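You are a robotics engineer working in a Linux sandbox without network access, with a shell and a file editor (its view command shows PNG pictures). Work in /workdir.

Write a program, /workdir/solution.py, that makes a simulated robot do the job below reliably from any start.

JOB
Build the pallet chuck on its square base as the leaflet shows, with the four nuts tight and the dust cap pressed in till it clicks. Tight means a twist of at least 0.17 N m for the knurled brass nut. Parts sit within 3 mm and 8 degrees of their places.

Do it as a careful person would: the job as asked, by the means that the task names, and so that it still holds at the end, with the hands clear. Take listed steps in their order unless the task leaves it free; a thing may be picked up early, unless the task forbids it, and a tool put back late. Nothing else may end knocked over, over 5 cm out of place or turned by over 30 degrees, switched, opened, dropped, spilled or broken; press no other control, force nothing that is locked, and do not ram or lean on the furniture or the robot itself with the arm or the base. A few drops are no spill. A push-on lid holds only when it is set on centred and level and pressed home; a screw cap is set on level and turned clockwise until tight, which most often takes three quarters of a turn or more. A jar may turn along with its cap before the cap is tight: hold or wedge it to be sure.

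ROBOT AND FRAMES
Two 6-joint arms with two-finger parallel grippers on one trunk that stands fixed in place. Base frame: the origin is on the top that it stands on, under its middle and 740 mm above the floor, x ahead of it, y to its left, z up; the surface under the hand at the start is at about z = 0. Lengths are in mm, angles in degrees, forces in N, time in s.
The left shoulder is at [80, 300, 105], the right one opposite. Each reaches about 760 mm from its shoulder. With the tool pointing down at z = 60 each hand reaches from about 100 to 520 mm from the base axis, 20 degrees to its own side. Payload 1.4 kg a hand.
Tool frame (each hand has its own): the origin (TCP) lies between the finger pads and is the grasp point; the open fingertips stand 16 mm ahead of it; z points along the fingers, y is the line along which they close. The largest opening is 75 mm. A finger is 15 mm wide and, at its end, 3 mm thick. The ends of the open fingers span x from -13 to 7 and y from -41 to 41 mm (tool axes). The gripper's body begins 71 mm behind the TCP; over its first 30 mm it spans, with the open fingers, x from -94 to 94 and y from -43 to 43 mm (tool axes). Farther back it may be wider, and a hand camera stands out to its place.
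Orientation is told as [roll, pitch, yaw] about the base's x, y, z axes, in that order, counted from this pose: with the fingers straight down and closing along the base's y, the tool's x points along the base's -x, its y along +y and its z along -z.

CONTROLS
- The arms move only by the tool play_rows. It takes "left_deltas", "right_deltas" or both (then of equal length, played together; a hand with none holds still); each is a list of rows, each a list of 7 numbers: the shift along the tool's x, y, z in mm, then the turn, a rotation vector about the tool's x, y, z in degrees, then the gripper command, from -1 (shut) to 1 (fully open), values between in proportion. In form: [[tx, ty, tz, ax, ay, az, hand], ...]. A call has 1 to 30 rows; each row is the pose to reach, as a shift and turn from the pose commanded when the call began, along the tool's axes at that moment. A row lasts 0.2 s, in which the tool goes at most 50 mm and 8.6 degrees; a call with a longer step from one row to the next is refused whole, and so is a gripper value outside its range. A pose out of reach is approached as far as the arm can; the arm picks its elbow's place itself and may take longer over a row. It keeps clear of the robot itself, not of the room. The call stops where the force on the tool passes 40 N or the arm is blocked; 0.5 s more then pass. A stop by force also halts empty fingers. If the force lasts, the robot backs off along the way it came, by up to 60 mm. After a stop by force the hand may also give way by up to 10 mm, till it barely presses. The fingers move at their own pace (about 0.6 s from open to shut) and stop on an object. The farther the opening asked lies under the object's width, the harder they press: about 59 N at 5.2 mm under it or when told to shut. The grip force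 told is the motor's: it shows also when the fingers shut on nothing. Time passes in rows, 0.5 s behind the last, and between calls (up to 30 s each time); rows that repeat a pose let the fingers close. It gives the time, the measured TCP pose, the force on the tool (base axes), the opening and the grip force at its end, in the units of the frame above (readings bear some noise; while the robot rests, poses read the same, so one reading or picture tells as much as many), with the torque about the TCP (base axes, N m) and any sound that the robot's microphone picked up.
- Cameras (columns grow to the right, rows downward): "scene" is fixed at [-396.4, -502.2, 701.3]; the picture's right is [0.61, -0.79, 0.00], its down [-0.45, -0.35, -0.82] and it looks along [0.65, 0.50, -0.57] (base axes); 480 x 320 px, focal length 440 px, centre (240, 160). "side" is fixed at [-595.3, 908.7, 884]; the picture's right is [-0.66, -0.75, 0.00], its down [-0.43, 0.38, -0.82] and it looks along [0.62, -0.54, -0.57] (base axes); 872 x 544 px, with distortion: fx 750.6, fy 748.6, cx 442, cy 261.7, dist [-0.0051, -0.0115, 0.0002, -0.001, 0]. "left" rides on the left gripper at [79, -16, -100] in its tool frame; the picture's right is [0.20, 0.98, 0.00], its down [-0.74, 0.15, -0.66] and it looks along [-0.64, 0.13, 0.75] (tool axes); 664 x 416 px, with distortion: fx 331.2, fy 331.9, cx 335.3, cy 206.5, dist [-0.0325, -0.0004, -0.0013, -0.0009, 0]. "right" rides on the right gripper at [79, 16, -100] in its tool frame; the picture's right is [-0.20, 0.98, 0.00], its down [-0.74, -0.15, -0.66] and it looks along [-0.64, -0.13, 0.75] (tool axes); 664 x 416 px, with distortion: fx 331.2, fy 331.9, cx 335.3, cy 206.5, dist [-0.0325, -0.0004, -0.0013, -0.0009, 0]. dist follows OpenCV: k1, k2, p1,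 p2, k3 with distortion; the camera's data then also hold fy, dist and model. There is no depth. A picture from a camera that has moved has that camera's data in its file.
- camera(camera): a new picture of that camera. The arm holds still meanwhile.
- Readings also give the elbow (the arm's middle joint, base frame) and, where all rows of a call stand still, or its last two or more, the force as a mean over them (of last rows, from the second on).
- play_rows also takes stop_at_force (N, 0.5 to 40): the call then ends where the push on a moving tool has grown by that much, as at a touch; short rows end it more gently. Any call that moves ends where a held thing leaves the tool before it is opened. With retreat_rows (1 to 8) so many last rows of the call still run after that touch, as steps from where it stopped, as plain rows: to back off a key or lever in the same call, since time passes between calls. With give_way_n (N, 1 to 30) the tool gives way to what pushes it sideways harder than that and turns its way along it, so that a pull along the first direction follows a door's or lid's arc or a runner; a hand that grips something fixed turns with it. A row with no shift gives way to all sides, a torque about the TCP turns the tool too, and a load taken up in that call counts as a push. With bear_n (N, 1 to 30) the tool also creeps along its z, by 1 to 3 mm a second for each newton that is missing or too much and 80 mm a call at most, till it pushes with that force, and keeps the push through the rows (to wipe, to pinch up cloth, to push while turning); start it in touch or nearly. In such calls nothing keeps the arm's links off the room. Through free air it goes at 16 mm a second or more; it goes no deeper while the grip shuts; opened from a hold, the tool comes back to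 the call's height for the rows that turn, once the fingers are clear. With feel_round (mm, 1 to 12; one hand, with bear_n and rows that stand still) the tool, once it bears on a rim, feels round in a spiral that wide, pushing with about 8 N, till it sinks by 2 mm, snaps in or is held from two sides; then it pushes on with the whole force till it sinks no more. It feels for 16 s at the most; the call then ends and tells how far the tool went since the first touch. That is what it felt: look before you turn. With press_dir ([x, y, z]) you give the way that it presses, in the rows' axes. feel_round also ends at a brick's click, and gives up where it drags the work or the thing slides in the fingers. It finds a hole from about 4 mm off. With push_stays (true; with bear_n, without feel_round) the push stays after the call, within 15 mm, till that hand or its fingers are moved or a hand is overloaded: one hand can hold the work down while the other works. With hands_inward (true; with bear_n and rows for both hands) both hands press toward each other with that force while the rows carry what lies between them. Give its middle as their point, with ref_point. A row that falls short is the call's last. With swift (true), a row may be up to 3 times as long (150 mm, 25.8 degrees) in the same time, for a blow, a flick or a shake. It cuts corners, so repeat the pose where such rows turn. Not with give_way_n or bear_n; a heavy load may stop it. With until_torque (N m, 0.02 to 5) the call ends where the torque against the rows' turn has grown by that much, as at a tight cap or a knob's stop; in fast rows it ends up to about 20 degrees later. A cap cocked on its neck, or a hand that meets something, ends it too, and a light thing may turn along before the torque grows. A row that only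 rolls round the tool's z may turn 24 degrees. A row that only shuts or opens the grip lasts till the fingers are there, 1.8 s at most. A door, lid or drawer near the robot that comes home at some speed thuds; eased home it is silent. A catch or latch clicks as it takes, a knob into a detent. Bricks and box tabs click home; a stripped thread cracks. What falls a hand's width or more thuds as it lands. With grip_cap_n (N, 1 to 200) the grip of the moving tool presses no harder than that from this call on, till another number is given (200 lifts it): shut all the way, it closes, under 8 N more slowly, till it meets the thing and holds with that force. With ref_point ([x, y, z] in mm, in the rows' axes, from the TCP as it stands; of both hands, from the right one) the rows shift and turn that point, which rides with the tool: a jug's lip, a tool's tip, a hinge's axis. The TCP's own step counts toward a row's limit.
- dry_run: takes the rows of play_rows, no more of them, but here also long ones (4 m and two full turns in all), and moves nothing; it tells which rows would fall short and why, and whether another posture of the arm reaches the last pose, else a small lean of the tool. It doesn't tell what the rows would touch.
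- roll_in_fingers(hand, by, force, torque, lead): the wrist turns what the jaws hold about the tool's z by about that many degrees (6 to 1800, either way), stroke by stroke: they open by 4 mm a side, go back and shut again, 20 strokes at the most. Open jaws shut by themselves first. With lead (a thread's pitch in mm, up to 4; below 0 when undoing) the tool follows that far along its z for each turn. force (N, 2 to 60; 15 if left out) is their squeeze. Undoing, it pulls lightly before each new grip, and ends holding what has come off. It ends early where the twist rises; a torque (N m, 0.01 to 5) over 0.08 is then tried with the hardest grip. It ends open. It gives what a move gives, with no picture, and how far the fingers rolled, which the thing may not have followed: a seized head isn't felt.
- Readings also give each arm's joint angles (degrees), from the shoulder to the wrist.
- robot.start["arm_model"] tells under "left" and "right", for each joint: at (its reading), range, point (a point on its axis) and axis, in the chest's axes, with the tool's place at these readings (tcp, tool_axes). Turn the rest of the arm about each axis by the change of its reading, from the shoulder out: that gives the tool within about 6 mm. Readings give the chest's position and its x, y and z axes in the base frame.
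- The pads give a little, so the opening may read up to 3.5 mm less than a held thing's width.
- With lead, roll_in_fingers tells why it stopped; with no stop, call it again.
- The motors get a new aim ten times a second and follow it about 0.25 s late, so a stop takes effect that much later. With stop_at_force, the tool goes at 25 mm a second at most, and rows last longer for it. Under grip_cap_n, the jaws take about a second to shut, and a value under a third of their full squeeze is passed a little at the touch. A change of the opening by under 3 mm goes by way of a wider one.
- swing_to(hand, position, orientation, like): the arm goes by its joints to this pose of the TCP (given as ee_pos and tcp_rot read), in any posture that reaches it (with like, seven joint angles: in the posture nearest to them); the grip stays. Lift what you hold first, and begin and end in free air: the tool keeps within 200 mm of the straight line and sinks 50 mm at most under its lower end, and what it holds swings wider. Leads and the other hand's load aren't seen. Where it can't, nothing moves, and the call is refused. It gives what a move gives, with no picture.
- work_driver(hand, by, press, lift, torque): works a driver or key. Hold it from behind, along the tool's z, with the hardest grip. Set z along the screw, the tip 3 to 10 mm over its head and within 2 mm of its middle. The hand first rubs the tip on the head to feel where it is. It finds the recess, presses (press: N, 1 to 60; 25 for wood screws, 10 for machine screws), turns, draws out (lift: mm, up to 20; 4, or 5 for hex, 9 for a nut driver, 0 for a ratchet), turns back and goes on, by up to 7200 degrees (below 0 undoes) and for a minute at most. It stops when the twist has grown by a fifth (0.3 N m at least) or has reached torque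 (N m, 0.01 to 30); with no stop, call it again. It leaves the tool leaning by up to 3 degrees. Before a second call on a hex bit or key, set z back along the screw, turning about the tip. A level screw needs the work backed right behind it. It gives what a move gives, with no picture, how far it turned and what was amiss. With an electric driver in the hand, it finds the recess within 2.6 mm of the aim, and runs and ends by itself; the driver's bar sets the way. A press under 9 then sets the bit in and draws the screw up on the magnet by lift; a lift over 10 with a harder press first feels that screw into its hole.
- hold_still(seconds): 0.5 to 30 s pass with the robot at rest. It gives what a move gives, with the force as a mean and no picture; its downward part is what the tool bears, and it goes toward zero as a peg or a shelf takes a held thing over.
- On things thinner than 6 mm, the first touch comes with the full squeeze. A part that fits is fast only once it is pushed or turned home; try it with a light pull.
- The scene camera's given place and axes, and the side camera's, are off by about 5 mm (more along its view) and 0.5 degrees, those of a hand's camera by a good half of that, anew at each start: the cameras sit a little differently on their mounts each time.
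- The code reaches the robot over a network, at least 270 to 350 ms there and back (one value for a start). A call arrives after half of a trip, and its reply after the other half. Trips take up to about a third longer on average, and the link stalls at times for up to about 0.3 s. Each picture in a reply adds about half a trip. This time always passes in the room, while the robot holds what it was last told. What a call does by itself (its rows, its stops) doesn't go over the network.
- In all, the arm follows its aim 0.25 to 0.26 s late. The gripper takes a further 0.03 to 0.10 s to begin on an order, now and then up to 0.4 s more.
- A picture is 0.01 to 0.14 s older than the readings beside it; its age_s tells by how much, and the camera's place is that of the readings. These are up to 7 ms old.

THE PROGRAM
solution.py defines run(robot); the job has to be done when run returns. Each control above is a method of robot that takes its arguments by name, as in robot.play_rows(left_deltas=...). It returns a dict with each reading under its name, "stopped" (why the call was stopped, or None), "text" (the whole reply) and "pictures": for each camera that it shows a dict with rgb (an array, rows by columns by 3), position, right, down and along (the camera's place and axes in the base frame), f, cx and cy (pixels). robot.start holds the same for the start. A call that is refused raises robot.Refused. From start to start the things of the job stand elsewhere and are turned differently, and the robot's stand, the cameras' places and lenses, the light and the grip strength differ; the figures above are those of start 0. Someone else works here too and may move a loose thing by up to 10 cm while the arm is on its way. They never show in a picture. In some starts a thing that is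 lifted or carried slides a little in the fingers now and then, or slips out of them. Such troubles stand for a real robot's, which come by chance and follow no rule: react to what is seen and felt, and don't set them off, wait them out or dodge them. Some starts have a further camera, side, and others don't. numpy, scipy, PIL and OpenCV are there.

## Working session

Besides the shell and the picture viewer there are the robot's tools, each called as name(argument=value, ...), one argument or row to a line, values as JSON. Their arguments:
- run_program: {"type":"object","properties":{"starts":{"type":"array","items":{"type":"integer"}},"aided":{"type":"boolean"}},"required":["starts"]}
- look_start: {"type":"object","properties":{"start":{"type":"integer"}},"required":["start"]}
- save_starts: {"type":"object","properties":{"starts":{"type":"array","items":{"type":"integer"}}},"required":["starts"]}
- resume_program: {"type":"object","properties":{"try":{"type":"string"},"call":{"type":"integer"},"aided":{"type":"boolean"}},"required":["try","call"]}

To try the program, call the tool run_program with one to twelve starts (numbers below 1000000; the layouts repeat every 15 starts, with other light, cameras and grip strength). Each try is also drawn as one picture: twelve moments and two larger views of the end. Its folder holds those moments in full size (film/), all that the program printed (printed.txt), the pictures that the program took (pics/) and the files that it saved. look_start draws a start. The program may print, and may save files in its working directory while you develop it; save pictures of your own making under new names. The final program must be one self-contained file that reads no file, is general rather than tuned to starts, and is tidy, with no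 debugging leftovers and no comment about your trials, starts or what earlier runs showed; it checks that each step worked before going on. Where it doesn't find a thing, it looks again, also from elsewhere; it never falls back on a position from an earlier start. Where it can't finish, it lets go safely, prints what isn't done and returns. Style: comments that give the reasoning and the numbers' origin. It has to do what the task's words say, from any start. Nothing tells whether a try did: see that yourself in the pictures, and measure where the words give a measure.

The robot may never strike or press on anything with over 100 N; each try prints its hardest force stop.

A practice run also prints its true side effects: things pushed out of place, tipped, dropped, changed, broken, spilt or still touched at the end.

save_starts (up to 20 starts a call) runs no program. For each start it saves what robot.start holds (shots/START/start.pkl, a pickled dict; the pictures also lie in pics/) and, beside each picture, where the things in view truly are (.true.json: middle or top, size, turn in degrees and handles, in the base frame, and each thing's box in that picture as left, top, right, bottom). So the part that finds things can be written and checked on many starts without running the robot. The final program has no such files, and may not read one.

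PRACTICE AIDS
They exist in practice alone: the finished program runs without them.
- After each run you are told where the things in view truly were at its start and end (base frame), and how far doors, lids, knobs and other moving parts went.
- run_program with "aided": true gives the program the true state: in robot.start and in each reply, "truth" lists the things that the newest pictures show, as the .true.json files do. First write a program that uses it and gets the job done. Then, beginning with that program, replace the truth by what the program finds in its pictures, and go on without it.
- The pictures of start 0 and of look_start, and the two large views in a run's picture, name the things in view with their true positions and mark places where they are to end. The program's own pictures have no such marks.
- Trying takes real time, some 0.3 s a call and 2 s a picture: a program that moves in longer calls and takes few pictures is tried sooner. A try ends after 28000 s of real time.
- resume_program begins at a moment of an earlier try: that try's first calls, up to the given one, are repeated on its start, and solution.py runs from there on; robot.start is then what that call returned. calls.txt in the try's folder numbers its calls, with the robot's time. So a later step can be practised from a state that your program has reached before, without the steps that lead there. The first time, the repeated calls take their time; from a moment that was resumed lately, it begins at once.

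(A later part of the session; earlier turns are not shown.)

```bash
cd /workdir && cat src/e_bench.py
```

```text
# --------------------------------------------------------------------------------- bench

# Swing, radius and roll of the left arm's views; with the right arm's mirrored ones they
# cover all that the arms can reach.
SURVEY = [(40, 150, 0), (40, 250, 60), (20, 350, 60), (20, 350, 0), (0, 350, 100),
          (-20, 350, 100), (-70, 300, 0), (-20, 300, -100), (-10, 350, -100)]
ASIDES = (0, 0), (-14, 60), (10, 30)  # added to swing and radius, to see it all from elsewhere
PARKED = 55, 210, 0
# The robot's own fixed parts: the camera pole with its foot, and the arms' feet.
FIXTURES = Shape(Prism(1, 0, 75, 48), Prism(1, 0, 600, 30), Prism(1, 120, 600, 60, 0, -45, -45),
                 *(Prism(1, 0, 140, 42, 0, 60, y) for y in (300, -300)))


class Thing:
    """A part at one place, with the fits that saw it there."""

    def __init__(self, kind, pose):
        self.kind, self.pose, self.sightings = kind, pose, []
        self.rests = pose[2, 3]  # its true height; the pose takes on the cameras' errors

    @property
    def solid(self):
        return self.kind.shape, self.pose

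    @property
    def fallen(self):
        return tilt_of(self.pose) > 45

    def gap(self, pose):
        return norm(self.pose[:2, 3] - pose[:2, 3])

    def note(self, view, fit):
        self.sightings.append((view.shot, inv(view.pose) @ fit.pose, fit.weight))


@lru_cache
def hand_points(arm, opening):
    """Points on the gripper's surface, its camera and its wrist, in the tool frame."""
    outline = np.array([(8.6, 23, -55), (8.3, 6.4, -14), (7.5, 3, 16), (7.5, 0, 16), (-5.4, 0, 16),
                        (-49.6, 1.4, -38), (-49.6, 14, -38), (-5.4, 3, 16)])
    finger = np.vstack([np.linspace(a, b, 2 + int(norm(b - a) / 5))
                        for a, b in zip(outline, outline[1:])])
    palm = [(x, y, z) for x in range(-94, 7, 14) for y in range(-49, 50, 14)
            for z in (-66, -85, -105) if z == -66 or x == -94 or abs(y) == 49]
    camera = [arm.mount[:3, 3] + (x, y, z) for x, z in ((-15, -5), (12, 14), (32, -8))
              for y in (-22, 0, 22)]
    wrist = [(x, y, z) for x in (-80, -8) for y in (-36, 36) for z in (-170, -250)]
    return np.vstack([*fingers(finger, opening), palm, camera, wrist])


class Bench:
    """The two arms and what they know of the things on the top."""
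    CELL, CORNER = 6, np.array([-150, -840, 0])  # of the grid that holds the clutter
    SPAN = 600  # the parts lie within 500 of the base, the next workplace's from 650 on

    def __init__(self, robot):
        self.sounds = []  # of catches that took or let go
        self.arms = Arm(robot, 'left', self.sounds), Arm(robot, 'right', self.sounds)
        self.active, self.goal = self.arms[0], self.arms[0].q  # the arm at work, and where
        self.base = None
        self.last_seen = None  # where a part got out of sight
        self.finds = []  # where such parts were found, or seemed to be
        self.loose = []  # parts that stand on the top
        self.fitted = []  # parts on the base, with their poses in its frame
        self.landmarks = []  # all things as they once stood, for the arms' calibration
        self.clutter = None  # each grid cell's distance from things that are not parts
        self.bare = None  # where the bare top was seen

    def built(self, without=None):
        return Stack([(BASE.shape, np.eye(4))]
                     + [thing.solid for thing in self.fitted if thing is not without])

    def solids(self, without=None):
        solids = [thing.solid for thing in self.loose if thing is not without]
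        return solids + ([(self.built(without), self.base.pose)] if self.base else [])

    def look_up(self, grid, points):
        cells = np.moveaxis(points - self.CORNER, -1, 0) / self.CELL
        return map_coordinates(grid, cells[:grid.ndim], order=1, mode='nearest')

    def bareness(self, points):
        """How far the bare top reaches round each point."""
        return self.look_up(self.CELL * distance_transform_edt(self.bare), points)

    def clearance(self, points, without=None):
        """How far each point is from all that stands on the top."""
        gaps = Stack([(FIXTURES, np.eye(4)), *self.solids(without)]).distance(points)
        if self.clutter is None:
            return gaps
        return np.minimum(gaps, self.look_up(self.clutter, points))

    def travel(self, arm, goal):
        """Up, across and down to a posture, no higher than it takes to pass over all."""
        if goal is None:
            raise Trouble(f'the {arm.name} arm does not reach that far')
        if arm is not self.active:
            self.park(self.active)
        self.active, self.goal = arm, goal
        self.cross(arm, goal)

    def park(self, arm):
        self.cross(arm, arm.perch(PARKED[0] * arm.side, *PARKED[1:]))

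    def cross(self, arm, goal):
        body = hand_points(arm, max(arm.opening, arm.asked))
        if arm.held:
            body = np.vstack([body, apply(arm.held.pose, arm.held.kind.shape.rims[::2, :3])])
        ends, ways = (arm.flaws.tool(arm.aim), arm.flaws.tool(goal)), []
        for z in range(int(min(end[2, 3] for end in ends)), 230, 12):
            up, down = ([arm.eased(shift(z=rise) @ end) for rise in
                         np.arange(z - end[2, 3], 1, -35)[::-1]] for end in ends)
            up, down = ([end] + [q for q in leg if q is not None]
                        for end, leg in ((arm.aim, up), (goal, down)))
            points = np.array([apply(arm.flaws.tool(q), body) for q in
                               [up[-1], *arm.steps([up[-1], down[-1]], 15)]])
            # Loose parts are up to 34 high, and may have been moved unseen.
            gap = min(self.clearance(points).min(), points[..., 2].min() - 24, 16)
            ways.append((gap - z / 100, gap, up, down))
            if gap == 16:
                break
        _, gap, up, down = max(ways, key=first)
        if gap < 0:
            raise Trouble(f'the {arm.name} arm has no clear way')
        if not arm.in_step:
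            arm.play(up)
            arm.fall_in_step()
            up = up[-1:]
        # The arm follows a row late, so corners and the end are held for one.
        arm.play(up[1:] + up[1:][-1:] + down[-1:] + down[::-1] + [goal])
        if norm((arm.tool - ends[1])[:3, 3]) > 25:  # sag and friction make 10 at the most
            raise Trouble(f'something holds the {arm.name} arm back')
        arm.hang_free()

    # ---- finding things

    def calibrate(self, rounds=1, doubt=1.):
        """Fits the arms' flaws and the landmarks' places to all sightings at once."""
        size = len(Flaws.USUAL)
        for _ in range(rounds):
            normal = np.diag(np.tile(Flaws.SPREAD, 2) ** -2)
            slope = normal @ np.concatenate([a.flaws.numbers - Flaws.USUAL for a in self.arms])
            system, moves = np.c_[normal, slope], []
            for thing in self.landmarks:
                own = sum(self.equations(thing, *seen, doubt) for seen in thing.sightings)
                move = np.linalg.solve(own[:3, :3] + 1e-6 * np.eye(3), own[:3, 3:])
                system += own[3:, 3:] - own[3:, :3] @ move  # with the thing's place eliminated
                moves.append(move)
            change = -np.linalg.solve(system[:, :-1], system[:, -1])
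            for arm, own in zip(self.arms, (change[:size], change[size:])):
                arm.flaws = arm.flaws.changed(own)
            for thing, move in zip(self.landmarks, moves):
                x, y, yaw = -move @ np.r_[change, 1]
                thing.pose = thing.pose @ shift(x, y) @ turn(z=yaw)

    def equations(self, thing, shot, seen, weight, doubt):
        """A sighting's normal equations in the thing's x, y and yaw and both arms' flaws."""
        size, pose = len(Flaws.USUAL), shot.pose() @ seen
        yaw = yaw_of(pose) - yaw_of(thing.pose)
        same = turn(z=yaw - (wrap(yaw, thing.kind.period) if thing.kind.period else 0))
        nudges = inv(seen) @ shot.nudges @ seen / .01
        table = np.zeros((6, 2 * size + 4))
        table[:2, :2], table[5, 2] = -same[:2, :2].T, -1
        column = 3 + size * self.arms.index(shot.arm)
        table[:, column:column + size] = np.c_[
            nudges[:, :3, 3], np.degrees(nudges[:, [2, 0, 1], [1, 2, 0]])].T
        table[:, -1] = miss = between(thing.pose @ same, pose)
        # Shiny, rounded edges are found less exactly than the base's and the cover's.
        doubt *= 1 if thing.kind in (BASE, COVER) else 2.5
        noise = doubt * np.array([.45, .45, .45, .12, .12, .12 if thing.kind.period else 99])
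        weight = np.linalg.inv(np.linalg.inv(weight + 1e-4 * np.eye(6)) + np.diag(noise ** 2))
        return table[:, :-1].T @ weight @ table / (1 + miss @ weight @ miss / 9)

    def viewpoint(self, arm, target, roll):
        """The nearest clear posture with this roll that has the target's surroundings in view."""
        probes = square(60, 30).reshape(-1, 3) + target
        way, options = target - arm.linkage.foot, []
        for radius in range(160, 401 if self.clutter is None else 501, 40):
            for swing in bearing(way) + np.arange(-36, 37, 9):
                q = arm.perch(swing, radius, roll, 160)
                if q is not None and abs(swing) < 95:
                    points = apply(inv(arm.flaws.tool(q)), probes)
                    shown = sample(arm.window.open, arm.window.project(points[None])).mean()
                    options.append((shown - norm(points[12] - arm.mount[:3, 3]) / 600, q))
        body = hand_points(arm, 0)
        for _, q in sorted(options, key=lambda option: -option[0]):
            if self.clearance(apply(arm.flaws.tool(q), body)).min() > 30:
                return q
        return None

    def tour(self, arm, postures):
        """A picture from each of the postures that the arm can get to."""
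        for q in postures:
            arm.asked = 0 if arm.held else 2  # shut fingers hide the least
            try:
                self.travel(arm, q)
            except Trouble as trouble:
                if arm.held:
                    raise
                print(f'Leaving out a view: {trouble}.')
                say('SKIP', trouble, q)  # dev
            else:
                yield arm.look()

    def circle(self, arm, target, rolls):
        return self.tour(arm, (self.viewpoint(arm, target, roll * arm.side) for roll in rolls))

    def sweep(self, aside, farther):
        """Pictures of the whole top."""
        return [view for arm in self.arms for view in self.tour(arm, [
            arm.perch((swing + aside) * arm.side, radius + farther, roll * arm.side)
            for swing, radius, roll in SURVEY])]

    def spot_base(self, view):
        """Looks for the base with a camera that may be off by 30 mm and 7 degrees."""
        eye = view.pose[:3, 3]
        where = (self.base.pose[:3, 3], 90) if self.base else (eye * [1, 1, 0], 450)
        for spot, _ in view.spots(BASE, *where)[:3]:
            ray = spot + 32 * UP - eye
            poses = [shift(*spot + ray * z / ray[2]) @ turn(z=yaw)
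                     for z in (-30, -15, 0, 15, 30) for yaw in range(0, 180, 15)]
            fit = view.search(BASE.shape, poses, square(9, 1.5), (20, 20, 20, 5, 5, 8),
                              tries=4, reaches=(8, 8, 6, 4, 3, 2))
            fit = max((view.fit(BASE.shape, fit.pose @ turn(z=yaw), (20, 20, 20, 5, 5, 8),
                                reaches=(6, 4, 3, 2, 2)) for yaw in (0, 90)),
                      key=lambda fit: fit.score)  # only the pockets tell these two apart
            if fit.score > .6 and fit.shown > .45:
                if not self.base:
                    self.base = Thing(BASE, upright(fit.pose, 0))
                    self.landmarks.append(self.base)
                self.base.note(view, fit)
                self.calibrate(2, doubt=20)
                self.calibrate(2)
                return

    def survey(self):
        """Finds the base, calibrates the arms on it, and then maps all else."""
        views = []
        for aside in ASIDES:
            for view in leaf_through(self.sweep(*aside)):
                self.spot_base(view)
                views.append(view)
            if self.base:
                break
        else:
            raise Hopeless('the base is nowhere to be seen')
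        for arm in self.arms[::-1]:
            middle = self.base.pose[:3, 3] + 30 * UP
            for view in leaf_through(self.circle(arm, middle, (-90, -30, 30, 90))):
                self.spot_base(view)
                views.append(view)
        for _ in range(2):  # the parts found first sharpen the calibration for the second go
            self.loose, self.landmarks = [], [self.base]
            self.gather(views, KINDS[1:])
            self.calibrate(3)
        self.chart(views)
        for aside in ASIDES[1:]:
            missing = [kind for kind in KINDS[1:] if self.missing(kind)]
            if missing:
                say('AGAIN', [kind.name for kind in missing])  # dev
                views += self.sweep(*aside)
                self.gather(views, missing)
                self.chart(views)
        say('SURVEY', [sum(s[0].arm is a for s in self.base.sightings) for a in self.arms], 'missing', [(k.name, self.missing(k)) for k in KINDS[1:] if self.missing(k)], [(t.kind.name[:3], *t.pose[:2, 3].round().astype(int), len(t.sightings)) for t in [self.base] + self.loose])  # dev

    def missing(self, kind):
        return kind.count - sum(thing.kind is kind for thing in self.loose + self.fitted)

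    def forget(self, thing):
        self.loose.remove(thing)
        self.last_seen = thing.pose[:3, 3]

    def gather(self, views, kinds):
        """Adds the parts of these kinds that show best in the views."""
        candidates, finds = [], {kind.name: [] for kind in kinds}
        for view in leaf_through(views):
            for kind in kinds:
                finds[kind.name] += [(merit, fit, view) for merit, fit in view.detect(kind)
                                     if self.base.gap(fit.pose) < self.SPAN]
        for kind in kinds:
            found = sorted(finds[kind.name], key=first, reverse=True)
            while found:
                thing, best = Thing(kind, upright(found[0][1].pose, kind.rests)), {}
                for merit, fit, view in found:
                    if thing.gap(fit.pose) < 9 and view not in best:
                        best[view] = merit
                        thing.note(view, fit)
                found = [entry for entry in found if thing.gap(entry[1].pose) >= 9]
                merit = sum(merit ** 2 for merit in list(best.values())[:3])
                if merit > .3:
                    candidates.append((merit, thing))
        for merit, thing in self.cross_check(candidates, views):
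            if self.missing(thing.kind) and not any(
                    self.overlap(thing, other) for other in [self.base] + self.loose):
                self.loose.append(thing)
                self.landmarks.append(thing)

    @staticmethod
    def cross_check(candidates, views):
        """Sifts and ranks (merit, thing): what only looks like a part, as a tray's corner
        does, fails to do so in most of the views near it."""
        scores = {thing: [] for _, thing in candidates}
        for view in leaf_through(views):
            for thing, own in scores.items():
                far = norm(view.pose[:3, 3] - thing.pose[:3, 3])
                if far < 560 and view.edges(*thing.solid)[1] > .6:
                    fit = view.tinted(thing.kind).search(thing.kind.shape, [thing.pose],
                                                         square(4, 1), (2, 2, 1, .4, .4, 5))
                    own.append((far, fit.score))
        checked = [(np.median([score for _, score in sorted(scores[thing])[:5]] or .4),
                    merit, thing) for merit, thing in candidates]
        return sorted([(merit * score ** 2, thing) for score, merit, thing in checked
                       if score > .3], key=first, reverse=True)

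    @staticmethod
    def overlap(one, other):
        small, large = sorted((one, other), key=lambda thing: thing.kind.shape.radius)
        middle = apply(inv(large.pose), small.pose[:3, 3]) * [1, 1, 0] + 4 * UP
        # The base's brass air fittings stand out by 13 mm and look like nuts.
        return large.kind.shape.distance(middle) < .6 * small.kind.shape.radius + (
            8 if large.kind is BASE else 2)

    def suspects(self, kind, views, middle, half, levels):
        """The places round a point whose colours suit a lost part, best first."""
        _, inner, outer, colour = kind.bands[0]
        beyond = max(kind.shape.radius, kind.shape.height / 2) + 8
        bands = (0, inner, outer, colour), (0, beyond, beyond + 8, '-' + colour)
        points = np.array([square(half, 3) + (*middle[:2], z) for z in levels])
        likeness, seen = np.zeros(points.shape[:3]), 1
        for view in leaf_through(views):
            likeness += np.array([view.likeness(bands, level, 3) for level in points])
            seen += np.array([sample(view.open, view.project(level)) for level in points])
        for level, own in zip(points, likeness):
            borne = (level[..., 2] < 25) | (self.clearance(level) < beyond)
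            own *= borne & self.vacant(kind, level, 3)
        likeness /= seen * np.where(self.bareness(points[0]) < 7, 3, 1)  # clutter has all colours
        while likeness.max() > .06:
            spot = points.reshape(-1, 3)[likeness.argmax()]
            likeness[norm(points - spot, axis=-1) < beyond] = 0
            yield spot

    def vacant(self, kind, points, room):
        """Whether a part seen with its middle at a point is not just a known look-alike."""
        known = Stack([*self.solids(), (FITTINGS, self.base.pose)])
        return (known.distance(points) > room) | (kind.count == 1)

    def doubt(self, kind, pose):
        """What speaks against a find: a tray's corner fits a key block nearly as well as a
        real one, and chance fits abound among the edges of other things."""
        middle, rims = apply(pose, [kind.shape.middle]), apply(pose, kind.shape.rims[:, :3])
        lowest = min(rims[:, 2].min(), pose[2, 3])
        if lowest < -5 or not self.vacant(kind, middle, 4):
            return 1
        again = 1 + sum(norm(middle - place) < 10 for place in self.finds) / 2
        if lowest > 5:  # then it must lie on something
            return again * (.2 if self.clearance(rims).min() < 4 else .3)
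        return again * .35 * (self.bareness(middle)[0] < 4)

    def hunt(self, kind, near, seats):
        """The pose of a lost part within a hand's span of a point, or None. It may lie on
        other things, or have fallen right into one of its seats."""
        arm = min(self.arms, key=lambda arm: norm(near - arm.linkage.foot))
        views = list(self.circle(arm, near, (-70, 0, 70)))
        spots = [apply(self.base.pose @ seat, kind.shape.middle) for seat in seats
                 if self.base.gap(shift(*near)) < 150]
        if views:
            spots += islice(self.suspects(kind, views, near, 150, range(6, 95, 8)), 8)
        panel, found = Panel(view.tinted(kind) for view in views), [(.36, None)]
        for spot in spots:
            score, pose = panel.locate(kind, spot, self.solids())
            seated = any(self.sits(kind, pose, seat) for seat in seats)
            found.append((score - (0 if seated else self.doubt(kind, pose)), pose))
            say('  spot', spot, score, found[-1][0], apply(pose, kind.shape.middle), tilt_of(pose))  # dev
            if found[-1][0] > .7:
                break
        for view in views: trace('hunt', view, [(kind.shape, max(found[1:], key=first, default=(0, shift(*near)))[1])])  # dev
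        return max(found, key=first)[1]

    def sits(self, kind, pose, seat):
        """Whether a part is down in its seat, which then centres it; views differ by 3 mm.
        The cap may stand higher, as it is yet to be pressed home."""
        off = inv(self.base.pose @ seat) @ pose
        return (norm(off[:2, 3]) < 4.5 and abs(off[2, 3]) < (7 if kind is CAP else 3)
                and tilt_of(off) < 8 and abs(wrap(yaw_of(off), kind.period or 1)) < 8)

    def chart(self, views):
        """Maps the clutter (trays, leaflets, the neighbour's things): all the space that no
        view saw through to the wood."""
        cells = self.CORNER + self.CELL * np.moveaxis(np.indices((170, 280, 1))[..., 0], 0, -1)
        heights = self.CELL * np.arange(50)
        taken = np.ones((*cells.shape[:2], len(heights)), bool)
        seen = np.zeros(cells.shape[:2], bool)
        for view in leaf_through(views):
            # The opening drops the small brown spots in the leaflet's drawings.
            wood = cv2.morphologyEx(cv2.medianBlur(view.colours['wood'], 5), cv2.MORPH_OPEN,
                                    np.ones((9, 9))) * view.open
            seen |= sample(view.open, view.project(cells)) > .9
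            for level, z in enumerate(heights[:16]):
                taken[..., level] &= sample(wood, view.project(cells + (z + 2) * UP)) < .6
        self.bare = ~taken[..., 0]
        ground = taken[..., 0] & seen
        for arm in self.arms:  # their feet stand on plates as thin as card
            ground &= (abs(cells - arm.linkage.foot)[..., :2] > [48, 112]).any(2)
        for thing in [self.base] + self.loose:
            near = thing.kind.shape.distance(apply(inv(thing.pose), cells) * [1, 1, 0] + 4 * UP)
            ground &= near > 14
            self.bare |= (near < 8) & (thing.kind is not SEAL)  # the seal's stand stays
        ground = cv2.morphologyEx(np.uint8(ground), cv2.MORPH_OPEN, np.ones((3, 3)))
        tops = self.CELL * np.logical_and.accumulate(taken, 2).sum(2) * ground
        tops = cv2.morphologyEx(np.float32(tops), cv2.MORPH_CLOSE, np.ones((5, 5)))
        # Things are lowest on the robot's side: the leaflet faces it and leans back by 28.
        rows = np.arange(len(tops))[:, None]
        depth = rows - np.maximum.accumulate(rows * self.bare)
        depth = np.where(depth < rows, depth, distance_transform_edt(tops))  # off the top
        depth[np.flatnonzero(self.bare.sum(1) > 20)[-1]:] = len(tops)  # the wall behind it
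        tops = np.minimum(tops, 25 + 1.9 * self.CELL * depth)
        self.clutter = np.full(taken.shape, np.inf, np.float32)
        for z in heights[heights < tops.max()]:
            level = np.float32(self.CELL * distance_transform_edt(tops <= z))[..., None]
            np.minimum(self.clutter, level ** 2 + np.float32(heights - z) ** 2, self.clutter)
        self.clutter = np.sqrt(np.minimum(self.clutter, 1e6))
```

```bash
cd /workdir && cat src/f_job.py
```

```text
# -------------------------------------------------------------------------------- planning

TIP = shift(7, 0, 16.5)  # the fingertips' corner on the camera's side, in the tool frame

# A step of the leaflet. seats: the parts' poses on the base. entry: the height at which a
# part first meets what guides it. The fingers close on `width`, `rim` beside the part's axis
# and with their tips `low` above its underside, and they squeeze with `force`.
Step = namedtuple('Step', 'kind seats entry width rim low force')
NUTS = Step(NUT, [shift(*xy, 76) for xy in STUDS], 81, 22, 0, 2, 30)
CAPPING = Step(CAP, [shift(z=77)], 85, 22, 0, 11, 40)
STEPS = (
    Step(SEAL, [shift(z=22)], 32, 14.3, 41.7, 0, 30),
    Step(SPRING, [shift(*xy, 21.7) for xy in POCKETS], 32, 12, 0, 13, 30),
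    Step(BARREL, [shift(z=26)], 32, 15, 41, 21, 200),
    Step(PISTON, [shift(z=47.3)], 60, 28, 0, 11, 200),
    Step(CAGE, [shift(z=57)], 72, 40, 0, 4, 40),
    Step(COVER, [shift(z=60.2)], 81, 58, 0, 11, 200),
    NUTS,
    Step(KEY, [turn(z=90 * i) @ shift(45, 0, 64.3) for i in range(4)], 70.3, 12, 0, 11, 40),
    CAPPING)

# take: the tool's pose in the thing's frame. seat: where that frame is to go, on the base.
Plan = namedtuple('Plan', 'cost arm thing take width seat')


class Planner(Bench):
    """Chooses the arm, the hold and the way."""
    BEARABLE = 150  # a plan that costs more has the hand 13 mm deep in something

    def __init__(self, robot):
        super().__init__(robot)
        self.shunned = []  # (arm, posture) in which the present part has given trouble

    @staticmethod
    def holds(step):
        """The ways to hold a part: (tool's pose in the part's frame, width, cost). Far
        places take fingers that are tilted outward, and those at an arm's foot inward."""
        for tilt in (0, 8, 16, 24, 32, 38, -12, -24, -33, -40):
            low = step.low + 12.4 * math.sin(math.radians(max(0, -tilt)))  # the tip's width
            ahead = max(tilt / 12, -tilt / 30) - 7.5  # keeps the pads across the part's axis
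            for yaw, rim in product((0, 90) if step.kind is KEY else [0], {step.rim, -step.rim}):
                yield (turn(z=yaw) @ shift(ahead, rim, low) @ turn(y=-tilt) @ DOWN @ inv(TIP),
                       20 if yaw else step.width, (tilt / 12) ** 2 + 2 * (tilt < 0))

    def strain(self, arm, tool, rise, opening, without):
        """What speaks against a pose of the tool that is come to from `rise` above."""
        low = arm.flaws.posture(tool)
        high = None if low is None else arm.flaws.posture(shift(z=rise) @ tool)
        if high is None:
            return math.inf
        margin = min(arm.linkage.margin(low), arm.linkage.margin(high))
        joints = arm.linkage.joints(low)
        links = np.linspace(*joints[[0, 3], :2], 20)  # as seen from above
        room = min(arm.elbow_room(low, opening), arm.elbow_room(high, opening))
        body = hand_points(arm, opening)
        points = np.vstack([apply(tool, body), joints[2:]])
        gaps = self.clearance(points, without)
        # Away from the fingertips, the top itself is in the way too; the wrist's joints are fat.
        girth = np.r_[5 * (body[:, 2] < -15) + 3 * (body[:, 2] < -60), 55, 55]
        gaps = np.where(girth, np.minimum(gaps, points[:, 2]) - girth, gaps)
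        return (max(0, 8 - margin) ** 2 / 4 + max(0, 4 - gaps.min()) ** 2 / 2
                + (max(0, 18 - room) / 3) ** 2
                + (max(0, 105 - norm(links, axis=1).min()) / 8) ** 2  # the camera pole
                + (low[5] / 90) ** 2
                + (norm(tool[:2, 3] - arm.linkage.foot[:2]) / 450) ** 2
                + sum(8 * math.exp(-(norm(low - q) / 25) ** 2)
                      for other, q in self.shunned if other is arm))

    def plan(self, step, things, seats, rise, skews=(0,)):
        """The easiest way for one arm to bring one of the things to one of the seats."""
        period = step.kind.period or 15
        turns = [turn(z=yaw) for yaw in range(0, 360, period)]
        # The cover is square, but its ring may be gripped at any heading.
        headings = skews if step.kind is KEY else range(0, period, 15)
        seats, plans = [seat @ same for seat in seats for same in turns], []
        for arm, heading, (hold, width, cost) in product(self.arms, headings, self.holds(step)):
            hold, cost = turn(z=heading) @ hold, cost + abs(heading) / 3 * (step.kind is KEY)
            take, thing, same = min(
                ((self.strain(arm, thing.pose @ same @ hold, 18, width + 14, thing), thing, same)
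                 for thing in things for same in turns), key=first)
            if take < math.inf:
                put, seat = min(
                    ((self.strain(arm, self.base.pose @ seat @ hold, rise, width + 3, thing), seat)
                     for seat in seats), key=first)
                plans.append(Plan(cost + take + put, arm, thing, same @ hold, width,
                                  seat @ inv(same)))
        return min(plans, key=first, default=Plan(math.inf, *[None] * 5))

    def free_spots(self, kind, ideal, without=None):
        """A few bare places near a point that have room for a part, as poses on the base."""
        points = square(240, 12).reshape(-1, 3) + ideal * [1, 1, 0]
        room = np.minimum(self.clearance(points + 5 * UP, without), self.bareness(points))
        room -= kind.shape.radius
        costs = norm((points - ideal)[:, :2], axis=1) - 6 * np.minimum(room, 30)
        costs[room < 5], spots = math.inf, []
        while len(spots) < 6 and costs.min() < math.inf:
            spots.append(points[costs.argmin()])
            costs[norm(points - spots[-1], axis=1) < 60] = math.inf
        return [inv(self.base.pose) @ shift(*spot) for spot in spots]

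    def route(self, step, things, seats, detour):
        """The plan for the next carry, and whether it ends on the base. A part that no one
        hold brings there with ease is first set down between the arms."""
        # The finger inside the seal meets the boss, so the seal is let go from there.
        seats = [upright(seat, step.entry) if step.kind is SEAL else seat for seat in seats]
        rise = self.passing(step) - seats[0][2, 3]
        direct = self.plan(step, things, seats, rise)
        routes = [(direct.cost, direct, True)]
        if direct.cost > 16 and detour:
            spots = self.free_spots(step.kind, np.array([240, 0, 0]))
            for spot in [spot @ turn(z=yaw) for spot in spots
                         for yaw in range(0, step.kind.period or 1, 45)][:16]:
                # On this leg a key block may as well be taken askew, by its corners.
                there = self.plan(step, things, [spot], 30, skews=(0, -22, 22))
                onward = self.plan(step, [Thing(step.kind, self.base.pose @ spot)], seats, rise)
                routes.append((there.cost + onward.cost + 8, there, False))
        cost, plan, final = min(routes, key=first)
        if cost > self.BEARABLE:
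            raise Trouble(f'no arm can get at the {step.kind.name}')
        say('PLAN', step.kind.name, cost, direct.cost, final, plan.arm.name, plan.thing.pose[:2, 3], 180 - tilt_of(plan.take), plan.width)  # dev
        return plan, final

    def handy_spots(self, arm, kind, near, without=None):
        """Free places between a point and where an arm moves best, at all headings."""
        ideal = (near + arm.linkage.foot + [280, 0, 0]) / 2
        return [spot @ turn(z=yaw) for spot in self.free_spots(kind, ideal, without)
                for yaw in range(0, 360, 15)]

    def righting(self, thing):
        """The plan to stand a fallen part up. It is taken with the fingers tilted one way
        and set down with them tilted the other, as far as the top lets them; it tips the
        last 9 degrees by itself. If there is no room for that, it is laid where there is."""
        shape, plans = thing.kind.shape, []
        middle = apply(thing.pose, shape.middle)
        # Tilted fingers reach 9 below the point between their pads.
        z = max(middle[2], apply(thing.pose, shape.rims[:, :3])[:, 2].min() + 10)
        ways = [(-36, 45, 0), (43, -38, 180)] + [
            (tilt, tilt, yaw) for tilt in (0, 20, 36, -30) for yaw in (0, 90)]
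        for arm, end in product(self.arms, (0, 180)):  # either end may be its top
            spots = self.handy_spots(arm, thing.kind, middle, thing)
            pose, holds = about(middle, turn(z=end)) @ thing.pose, []
            for taken, given, yaw in ways:
                level = shift(*(middle + 4 * pose[:3, 2])[:2], z - 2 * (taken == 0)) @ turn(
                    z=bearing(pose[:, 2]) + yaw)
                holds.append(inv(pose) @ level @ turn(y=-taken) @ DOWN @ shift(-1, 0, -10))
                stance = turn(y=taken - given) @ inv(level) @ pose
                _, ys, zs = apply(stance, shape.rims[:, :3]).T
                stance, width = shift(z=-zs.min()) @ stance, np.ptp(ys)
                cost = self.strain(arm, pose @ holds[-1], 18, width + 14, thing)
                for spot in spots if cost < self.BEARABLE else []:
                    there = self.base.pose @ spot @ stance
                    put = self.strain(arm, there @ holds[-1], 30, width + 6, thing)
                    if taken == given and put < self.BEARABLE:
                        put += 15 + self.strain(arm, there @ holds[0], 18, 40, thing)
                    plans.append((cost + put, pose,
                                  Plan(cost + put, arm, thing, holds[-1], width, spot @ stance)))
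        if not plans:
            raise Trouble(f'no arm can get at the fallen {thing.kind.name}')
        _, thing.pose, plan = min(plans, key=first)
        say('RIGHT', plan.cost, plan.arm.name, 180 - tilt_of(thing.pose @ plan.take), tilt_of(plan.seat), plan.width, (self.base.pose @ plan.seat)[:3, 3])  # dev
        return plan

    @staticmethod
    def passing(step):
        """The height at which a part arrives over its seat; rings stay above the studs."""
        return 91 if step.rim else step.entry + 12

    def stroke(self, nut):
        """The longest clockwise stroke round a nut: the arm, and its tool's poses on the nut."""
        strokes = []
        for arm, (hold, _, cost) in product(self.arms, self.holds(NUTS)):
            pose = self.base.pose @ upright(nut.pose, 70)
            ahead, takes = bearing(pose[:3, 3] - arm.linkage.foot) - yaw_of(pose), []
            for yaw in range(120, -121, -12):
                take = turn(z=ahead + yaw) @ hold
                takes = takes + [take] if self.strain(arm, pose @ take, 26, 36, nut) < 12 else []
                strokes.append((cost - len(takes), arm, takes))
        _, arm, takes = min(strokes, key=first)
        if len(takes) < 3:
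            raise Trouble('no arm has room to turn the nut')
        return arm, takes
```

```bash
cd /workdir && cat src/g_job.py
```

```text
# -------------------------------------------------------------------------------- handling

class Handler(Planner):
    """Picks parts and puts them down, watching them and the base all the while."""

    def __init__(self, robot):
        super().__init__(robot)
        self.stance = np.eye(4)  # how the held part can be put on the top

    def pick(self, step, plan):
        arm, thing, kind = plan.arm, plan.thing, step.kind
        others = self.solids(thing)
        tips = apply(thing.pose @ plan.take, FINGER[1:3] + [0, 0, 3.5])
        above = apply(thing.pose, kind.shape.rims[:, :3])[:, 2].max() - tips[:, 2].min() + 4
        arm.asked, arm.force = min(75, plan.width + 14), 200
        self.travel(arm, arm.eased(shift(z=above + 12) @ thing.pose @ plan.take))
        for rise, shifts, least, tolerance in ((above, square(13, .6), .3, 2),
                                               (0, square(2, .5), .25, .7)):
            view, level = arm.look(), shift(*thing.pose[:2, 3], thing.rests)
            lie = shift(*-thing.pose[:3, 3]) @ thing.pose
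            spin, yaws = (5, (0, -14, 14)) if kind.period or thing.fallen else (.01, [0])
            fit = view.tinted(kind).search(
                Stack([(kind.shape, lie)]), [level @ turn(z=yaw) for yaw in yaws], shifts,
                (3, 3, .7, .3, .3, spin), others, tries=3)
            trace('pick', view, [(kind.shape, fit.pose @ lie)], fit, between(thing.pose, fit.pose @ lie))  # dev
            if fit.score < least:
                self.forget(thing)
                raise Trouble(f'the {kind.name} is not where it was')
            thing.pose = upright(fit.pose, fit.pose[2, 3]) @ lie
            if arm.settle(shift(z=rise) @ thing.pose @ plan.take, tolerance, rise > 0) > 5:
                raise Trouble(f'the hand does not get to the {kind.name}')
        arm.grip(0, step.force)
        say('grip', between(thing.pose @ plan.take, arm.tool), state(arm))  # dev
        self.forget(thing)
        # The pads give by up to 3.5 mm, and a key block held askew is up to 7 mm wider.
        if not -4 < arm.opening - plan.width < (9 if kind is KEY else 3):
            raise Trouble(f'the fingers missed the {kind.name}')
        arm.held = Thing(kind, inv(plan.take))
        arm.held.pose[::2, 3] = (inv(arm.tool) @ thing.pose)[::2, 3]  # the pads centre it in y
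        self.stance = shift(*-plan.seat[:2, 3]) @ plan.seat if thing.fallen else np.eye(4)
        arm.lift(30)
        arm.hang_free()
        self.see_held(arm, arm.look(), fresh=True)

    def see_held(self, arm, view, fresh=False):
        """Finds how the part lies in the fingers. As they shut it may roll along the pads;
        later it may slide down between them, and turn about their line."""
        kind, part = arm.held.kind, arm.tool @ arm.held.pose
        if arm.opening < 5:
            raise Trouble(f'the {kind.name} has slipped out of the fingers')
        if tilt_of(self.stance) > 1:
            return  # a fallen part is only put down again, by feel
        pivot = arm.tool @ shift(z=10)
        pivot = pivot @ turn(y=bearing((part[:3, 2] @ pivot[:3, :3])[[2, 0]])) @ DOWN
        shape = Stack([(kind.shape, inv(pivot) @ part)])
        others = [(Hull(finger), arm.tool) for finger in
                  fingers(np.vstack([FINGER, FINGER_ROOT]), arm.opening + 2.5 * (kind is SPRING))]
        others.append((self.built(), self.base.pose))
        seen = view.unblocked().tinted(kind)
        lean = .3 if kind.shape.radius < 15 else 1.5
        # Too little shows of a spring to move it far on.
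        roll, angles = (1.2, [0]) if kind is SPRING else (5, [0, -4, 4, -8, 8])
        xs, zs = (np.arange(-roll, roll + .1, .4), [0]) if fresh else (
            [-1, 0, 1], np.arange(-12, 6, .5))
        still = seen.fit(shape, pivot, (.5, .15, .2, lean, 1, lean), others)
        moved = seen.search(shape, [pivot @ turn(y=angle) for angle in angles],
                            np.array([x * pivot[:3, 0] + z * UP for x in xs for z in zs]),
                            (1, .15, .3 if fresh else 2, lean, 2, lean), others, tries=3)
        fit = moved if moved.score > still.score + (0 if fresh else .07) else still
        trace('held', view, [(shape, fit.pose)], fit, still.score, between(pivot, fit.pose))  # dev
        arm.held.pose = inv(arm.tool) @ fit.pose @ shape[0][1]

    def see_base(self, arm, view):
        """Measures the base anew, as this camera sees it; tells if it is still about there."""
        others = [(arm.held.kind.shape, arm.tool @ arm.held.pose)] if arm.held else []
        built = self.built()
        for shifts, yaws in ((square(4, .5), [0]), (square(16, 1), range(-12, 13, 4))):
            fit = view.search(built, [upright(self.base.pose, 0) @ turn(z=yaw) for yaw in yaws],
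                              shifts, (3, 3, 2, .3, .3, 2), others)
            trace('base', view, [(built, fit.pose)] + others, fit, between(self.base.pose, fit.pose))  # dev
            if fit.shown < .15:
                return True  # the held part hides it, so there is nothing to learn
            if fit.score > .42:
                self.base.pose = fit.pose
                return True
        return False

    def find_base(self, arm):
        """Looks for the base, with all that is on it, as far as it may have been moved."""
        built, old = self.built(), upright(self.base.pose, 0)
        for view in self.circle(arm, old[:3, 3] + 40 * UP, (0, -70, 70)):
            fit = view.search(built, [old @ turn(z=yaw) for yaw in range(-48, 49, 8)],
                              square(120, 2.5), (5, 5, 2, .3, .3, 5), tries=4, reaches=(6, 4, 3, 2))
            trace('refind', view, [(built, fit.pose)], fit, between(self.base.pose, fit.pose))  # dev
            if fit.score > .45 and fit.shown > .3:
                self.base.pose = fit.pose
                return

    def observe(self, arm):
        view = arm.look()
        if arm.held:
            self.see_held(arm, view)
        if not self.see_base(arm, view):
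            self.find_base(arm)
            raise Trouble('the base is not where it was')
        return view

    def over(self, arm, seat, z):
        """The tool's pose that has the held part over its seat, at a height on the base."""
        return self.base.pose @ shift(z=z - seat[2, 3]) @ seat @ inv(arm.held.pose)

    def height(self, arm):
        return (inv(self.base.pose) @ arm.tool @ arm.held.pose)[2, 3]

    def approach(self, step, arm, seat):
        if step.kind is COVER:  # held over the base, the cover hides all of it
            self.travel(arm, arm.eased(self.over(arm, seat, 105) @ shift(0, 110 * arm.side, 0)))
            self.observe(arm)
        self.travel(arm, arm.reach(self.over(arm, seat, self.passing(step))) + arm.hang)
        self.observe(arm)
        if step.rim:
            arm.settle(self.over(arm, seat, self.passing(step) - 3), 2)
            arm.settle(self.over(arm, seat, 52), 1)
        arm.settle(self.over(arm, seat, step.entry + 6), 1)

    def sink(self, arm, seat, bottom):
        """Lowers the held part, rubbing where it stops too high; tells if it got down."""
        rubs = [4, 7]
        for _ in range(25):
            before = self.height(arm)
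            if before < bottom + .5:
                break
            arm.line(self.over(arm, seat, max(before - 4, bottom - 1.5)), 3)
            say('down', self.height(arm), offset(self, arm, seat), state(arm))  # dev
            if before - self.height(arm) < .5:
                if before < bottom + 2 or not rubs:
                    break
                arm.rub(self.over(arm, seat, before - 2.5), rubs.pop(0))
                say('rub', self.height(arm), offset(self, arm, seat), state(arm))  # dev
        return self.height(arm) < bottom + 2.5

    def insert(self, step, arm, seat):
        self.approach(step, arm, seat)
        # The cap's catch holds it up halfway, till it is pressed.
        bottom = step.entry - 4.5 if step.kind is CAP else seat[2, 3]
        for aside in (0, 1.5, -1.5, 3):  # the camera is least sure along its line of sight
            self.observe(arm)
            sight = unit((inv(self.base.pose) @ arm.tool)[:2, 0])
            aim = shift(*aside * sight) @ seat
            arm.settle(self.over(arm, aim, step.entry + 2.5), .4)
            say('above', self.height(arm), offset(self, arm, seat), state(arm))  # dev
            if self.sink(arm, aim, bottom):
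                return
            arm.line(self.over(arm, seat, step.entry + 6))
        raise Trouble(f'the {step.kind.name} does not go in')

    def set_down(self, arm, spot):
        """Puts the held part on the top, by feel: something may have been moved there."""
        kind, ground = arm.held.kind, spot[2, 3]
        self.travel(arm, arm.eased(self.over(arm, spot, ground + 36)))
        self.see_held(arm, arm.look())
        for _ in range(12):
            left = self.height(arm) - ground
            arm.line(self.over(arm, spot, ground + left - np.clip(left - 4, 3.5, 12)), 4)
            say('down', self.height(arm), state(arm))  # dev
            if self.height(arm) - ground > left - .7:
                break
        pose = arm.tool @ arm.held.pose
        if self.height(arm) - ground > 12:
            row, column = ((pose[:2, 3] - self.CORNER[:2]) / self.CELL).astype(int)
            self.bare[row - 8:row + 9, column - 8:column + 9] = False
            raise Trouble(f'something stands where the {kind.name} was to go')
        arm.let_go()
        self.loose.append(Thing(kind, pose if tilt_of(pose) > 45 else upright(pose, 0)))
        self.last_seen = None

    def relay(self, step, plan):
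        """Moves a part to another place on the top, and returns it as it is there."""
        self.pick(step, plan)
        self.set_down(plan.arm, plan.seat)
        return self.loose[-1]

    def set_aside(self, arm):
        """Puts a part that could not be fitted on a free place, for a new hold."""
        kind, hold = arm.held.kind, inv(arm.held.pose)
        spots = [spot @ self.stance for spot in self.handy_spots(arm, kind, arm.tool[:3, 3])]
        if not spots:
            raise Trouble(f'there is no room to put the {kind.name} down')
        self.set_down(arm, min(spots, key=lambda spot: self.strain(
            arm, self.base.pose @ spot @ hold, 30, arm.opening + 6, None)))


# ------------------------------------------------------------------------------------- job

class Job(Handler):
    """Goes through the leaflet, checks each step, and starts it afresh after any trouble."""
    TRIES, TROUBLES = 9, 45  # for one action, and in all: past these it is a lost cause
    SEATED = 70.55  # a nut's height on the cover
    TIGHT = .28  # N m beyond the friction: the .17 asked for and the reading's scatter

    def __init__(self, robot):
        super().__init__(robot)
        self.troubles = 0
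        self.friction = {arm: [] for arm in self.arms}  # twists read on nuts that turn freely

    def persist(self, action, *arguments):
        self.shunned = []
        for tries in range(self.TRIES):
            try:
                if tries:
                    self.recover()
                else: checkpoint(self)  # dev
                return action(*arguments)
            except Trouble as trouble:
                say('TROUBLE', trouble, self.active.q)  # dev
                self.troubles += 1
                if (tries + 1 == self.TRIES or self.troubles > self.TROUBLES
                        or isinstance(trouble, Hopeless)):
                    raise
                print(f'Trying again: {trouble}.')
                self.shunned.append((self.active, self.goal))

    def recover(self):
        """Leaves the working hand empty and in free air."""
        arm = self.active
        if arm.held:
            self.last_seen = arm.tool[:3, 3] * [1, 1, 0]
            arm.grip(0, arm.force)  # empty fingers now shut all the way
        if arm.held and arm.opening > 5:
            arm.lift(25)
            self.set_aside(arm)
        else:
            arm.let_go()

    def free_seats(self, step):
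        return [seat for seat in step.seats if not any(
            thing.kind is step.kind and thing.gap(seat) < 5 for thing in self.fitted)]

    def confirm(self, kind, seat, view):
        """Counts a part as fitted if the view shows it in its seat."""
        thing = Thing(kind, seat)
        self.fitted.append(thing)
        if self.see_base(view.shot.arm, view):
            fit = view.tinted(kind).search(
                kind.shape, [self.base.pose @ seat], np.outer(range(-1, 3 + 4 * (kind is CAP)), UP),
                (.4, .4, 1.5, 2, 2, 2), self.solids(thing))
            trace('done', view, [(kind.shape, fit.pose)], fit, between(self.base.pose @ seat, fit.pose))  # dev
            if fit.score > .35 and fit.shown > .25 and self.sits(kind, fit.pose, seat):
                self.last_seen = None
                return True
        self.fitted.remove(thing)
        return False

    def look_round(self, step, near):
        """Looks for a lost part round a point, and notes it as loose or fitted."""
        kind, seats = step.kind, self.free_seats(step)
        pose = self.hunt(kind, near, seats)
        if pose is None:
            return False
        say('FOUND', kind.name, pose[:3, 3], tilt_of(pose))  # dev
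        self.finds.append(apply(pose, kind.shape.middle))
        seats = [seat for seat in seats if self.sits(kind, pose, seat)]
        if seats:
            self.fitted.append(Thing(kind, seats[0]))
        else:
            level = pose[2, 3] < 4 and tilt_of(pose) < 6
            self.loose.append(Thing(kind, upright(pose, 0) if level else pose))
        return True

    def seek(self, step):
        """Looks all over for a lost part, each time from elsewhere."""
        middle = self.base.pose[:3, 3]
        for aside in ASIDES:
            spots = self.suspects(step.kind, self.sweep(*aside), middle, self.SPAN, (10, 24))
            if any(self.look_round(step, spot) for spot in (*islice(spots, 3), middle)):
                return
        raise Hopeless(f'a {step.kind.name} is nowhere to be seen')

    def standing(self, step):
        """The loose parts of a step that stand upright; if none does, one is stood up."""
        things = [thing for thing in self.loose if thing.kind is step.kind]
        for _ in range(4):
            if not all(thing.fallen for thing in things):
                return [thing for thing in things if not thing.fallen]
            things = [self.relay(step, self.righting(things[0]))]
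        raise Trouble(f'there is no room to stand the {step.kind.name} up')

    def fit_part(self, step):
        """Brings one part of a step to its seat."""
        seats = self.free_seats(step)
        if self.last_seen is not None and self.missing(step.kind):
            self.look_round(step, self.last_seen)
        self.last_seen = None
        if self.missing(step.kind) == len(seats):
            self.seek(step)
        if len(self.free_seats(step)) < len(seats):
            return
        plan, final = self.route(step, self.standing(step), seats, detour=True)
        if not final:
            plan, _ = self.route(step, [self.relay(step, plan)], seats, detour=False)
        self.pick(step, plan)
        self.insert(step, plan.arm, plan.seat)
        self.last_seen = self.base.pose[:3, 3]
        plan.arm.let_go()
        if not self.confirm(step.kind, upright(plan.seat, seats[0][2, 3]), plan.arm.look()):
            raise Trouble(f'the {step.kind.name} does not show in its place')

    def see_nut(self, arm, nut):
        """Measures how high a nut is on its stud."""
        view = self.observe(arm)
        fit = view.search(NUT.shape, [self.base.pose @ upright(nut.pose, self.SEATED)],
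                          np.outer(np.arange(-1.6, 8, .4), UP), (.1, .1, 3, .3, .3, .01),
                          self.solids(nut))
        trace('nut', view, [(NUT.shape, fit.pose)], fit, (inv(self.base.pose) @ fit.pose)[2, 3], arm.robot.time)  # dev
        if fit.score < .35:
            raise Trouble('the nut does not show on its stud')
        nut.pose = upright(nut.pose, (inv(self.base.pose) @ fit.pose)[2, 3])

    def twist(self, arm, nut, take, limit):
        """Twists a nut with the hardest grip; tells if the torque passed a limit. The wrist
        gives way by a degree for each .18 N m, so such small steps cannot overdo it."""
        arm.grip(0)
        torques = [0.]
        for angle in range(2, 13, 2):
            arm.play([arm.reach(self.base.pose @ nut.pose @ turn(z=-angle) @ take)])
            say('twist', angle, np.array(arm.reply[arm.name + '_moment']) * 100, (arm.q - arm.aim)[5], state(arm))  # dev
            torques.append(arm.twist)
            if np.average(torques[-2:], weights=(1, 2)) > limit:  # one reading may be a stray
                return True
        if nut.pose[2, 3] > self.SEATED + 2:
            self.friction[arm] += torques[1:]
        return False

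    def screw(self, nut, tight):
        """Turns a nut down stroke by stroke, till it is tight or else just off the cover.
        Returns the number of strokes."""
        arm, takes = self.stroke(nut)
        say('STROKE', arm.name, len(takes), 180 - tilt_of(takes[0]))  # dev
        arm.asked, arm.force = 36, 200
        self.travel(arm, arm.reach(shift(z=20) @ self.base.pose @ nut.pose @ takes[0]))
        self.see_nut(arm, nut)
        arm.settle(self.base.pose @ nut.pose @ takes[0], 1.2)
        lead = (len(takes) - 1) * 12 / 360  # of a stroke; the thread's pitch is 1 mm
        stuck = False
        for count in range(int(10 / lead)):
            left = nut.pose[2, 3] - self.SEATED
            if not tight and left < (2 if stuck else lead + .1):
                break
            # A twist high on the stud tells what the joints' own friction reads.
            if left > 2 and count == 1 or left < (2 if stuck or not count else .5):
                limit = self.TIGHT + max(0, np.median(self.friction[arm] or .2))
                if self.twist(arm, nut, takes[0], limit) and left < 2:
                    break
            # A light grip slips before the nut is tight, so these strokes can be swift.
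            there, back = ([arm.reach(shift(z=-press) @ self.base.pose @ nut.pose @ take)
                            for take in takes[:-1:2] + takes[-1:]] for press in (2, 0))
            arm.asked, arm.force = 0, 20
            arm.play([arm.aim] + there[1:], swift=True)
            say('stroke', np.array(arm.reply[arm.name + '_moment']) * 100, state(arm), arm.robot.time)  # dev
            arm.asked, arm.force = 36, 200
            arm.play([arm.aim] + back[-2::-1], swift=True)
            nut.pose = shift(z=-lead) @ nut.pose
            if count % 3 == 2 or left < 2:
                self.see_nut(arm, nut)
                stuck = nut.pose[2, 3] - self.SEATED > left - lead / 3
        else:
            raise Trouble('the nut does not get tight')
        arm.let_go()
        return count

    def tighten_nuts(self):
        """Crosswise, and round again till none needs a stroke: each nut that squeezes the
        seal eases the others. The first is left loose at first, as alone it would lever the
        cover up over the barrel's rim."""
        nuts = [thing for xy in STUDS for thing in self.fitted
                if thing.kind is NUT and thing.gap(shift(*xy)) < 5]
        strokes = []
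        for nut in nuts * 5:
            strokes.append(self.persist(self.screw, nut, bool(strokes)))
            if len(strokes) >= 8 and not any(strokes[-4:]):
                break

    def clicked(self):
        """Whether the cap's catch was heard to take, and not to let go again."""
        return self.sounds[-1:] in (['click'], ['snap'])

    def press_cap(self):
        """Presses the cap down by its knob, ever harder, till the catch is heard."""
        cap, options = self.fitted[-1], []
        for arm, (hold, width, cost), yaw in product(self.arms, self.holds(CAPPING),
                                                     range(0, 360, 15)):
            take = turn(z=yaw) @ shift(z=2) @ hold
            options.append((cost + self.strain(arm, self.base.pose @ cap.pose @ take, 20,
                                               width + 14, cap), arm, take))
        _, arm, take = min(options, key=first)
        arm.asked, arm.force = CAPPING.width + 14, 200
        self.travel(arm, arm.reach(shift(z=20) @ self.base.pose @ cap.pose @ take))
        self.observe(arm)
        tool = self.base.pose @ cap.pose @ take
        arm.settle(tool, 1)
        arm.grip(0)
        # The arm presses with about 1 N for each mm; at 40 N it would stop by itself.
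        for depth in range(6, 61, 3):
            if self.clicked() or arm.push > 35:
                break
            arm.play([arm.reach(shift(z=-depth) @ tool)], 3)
            say('press', depth, between(tool, arm.tool), state(arm))  # dev
        arm.let_go()
        if not self.clicked():
            raise Trouble('the dust cap does not click')

    def build(self):
        """Does the job, and returns what is left undone."""
        undone = [f'{step.kind.name} not fitted' for step in STEPS]
        try:
            self.persist(self.survey)
            for step in STEPS:
                self.sounds.clear()
                while self.free_seats(step):
                    self.persist(self.fit_part, step)
                if step is NUTS:
                    undone[0] = 'nuts not tight'
                    self.tighten_nuts()
                if step is CAPPING and not self.clicked():
                    undone[0] = 'dust cap not pressed home'
                    self.persist(self.press_cap)
                undone.pop(0)
        except Trouble as trouble:
            print(f'Giving up: {trouble}.')
        return undone

    def stand_clear(self):
        """Puts down what a hand still holds, and takes both hands away from the work."""
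        if self.active.held or self.active.asked == 0:
            self.recover()
        for arm in self.arms:
            self.park(arm)


def run(robot):
    job = Job(robot)
    undone = job.build()
    try:
        job.troubles = 0
        job.persist(job.stand_clear)
    except Trouble as trouble:
        undone.append(f'hands not clear ({trouble})')
    print('Not done: ' + ', '.join(undone) + '.' if undone else 'The chuck is built.')
```

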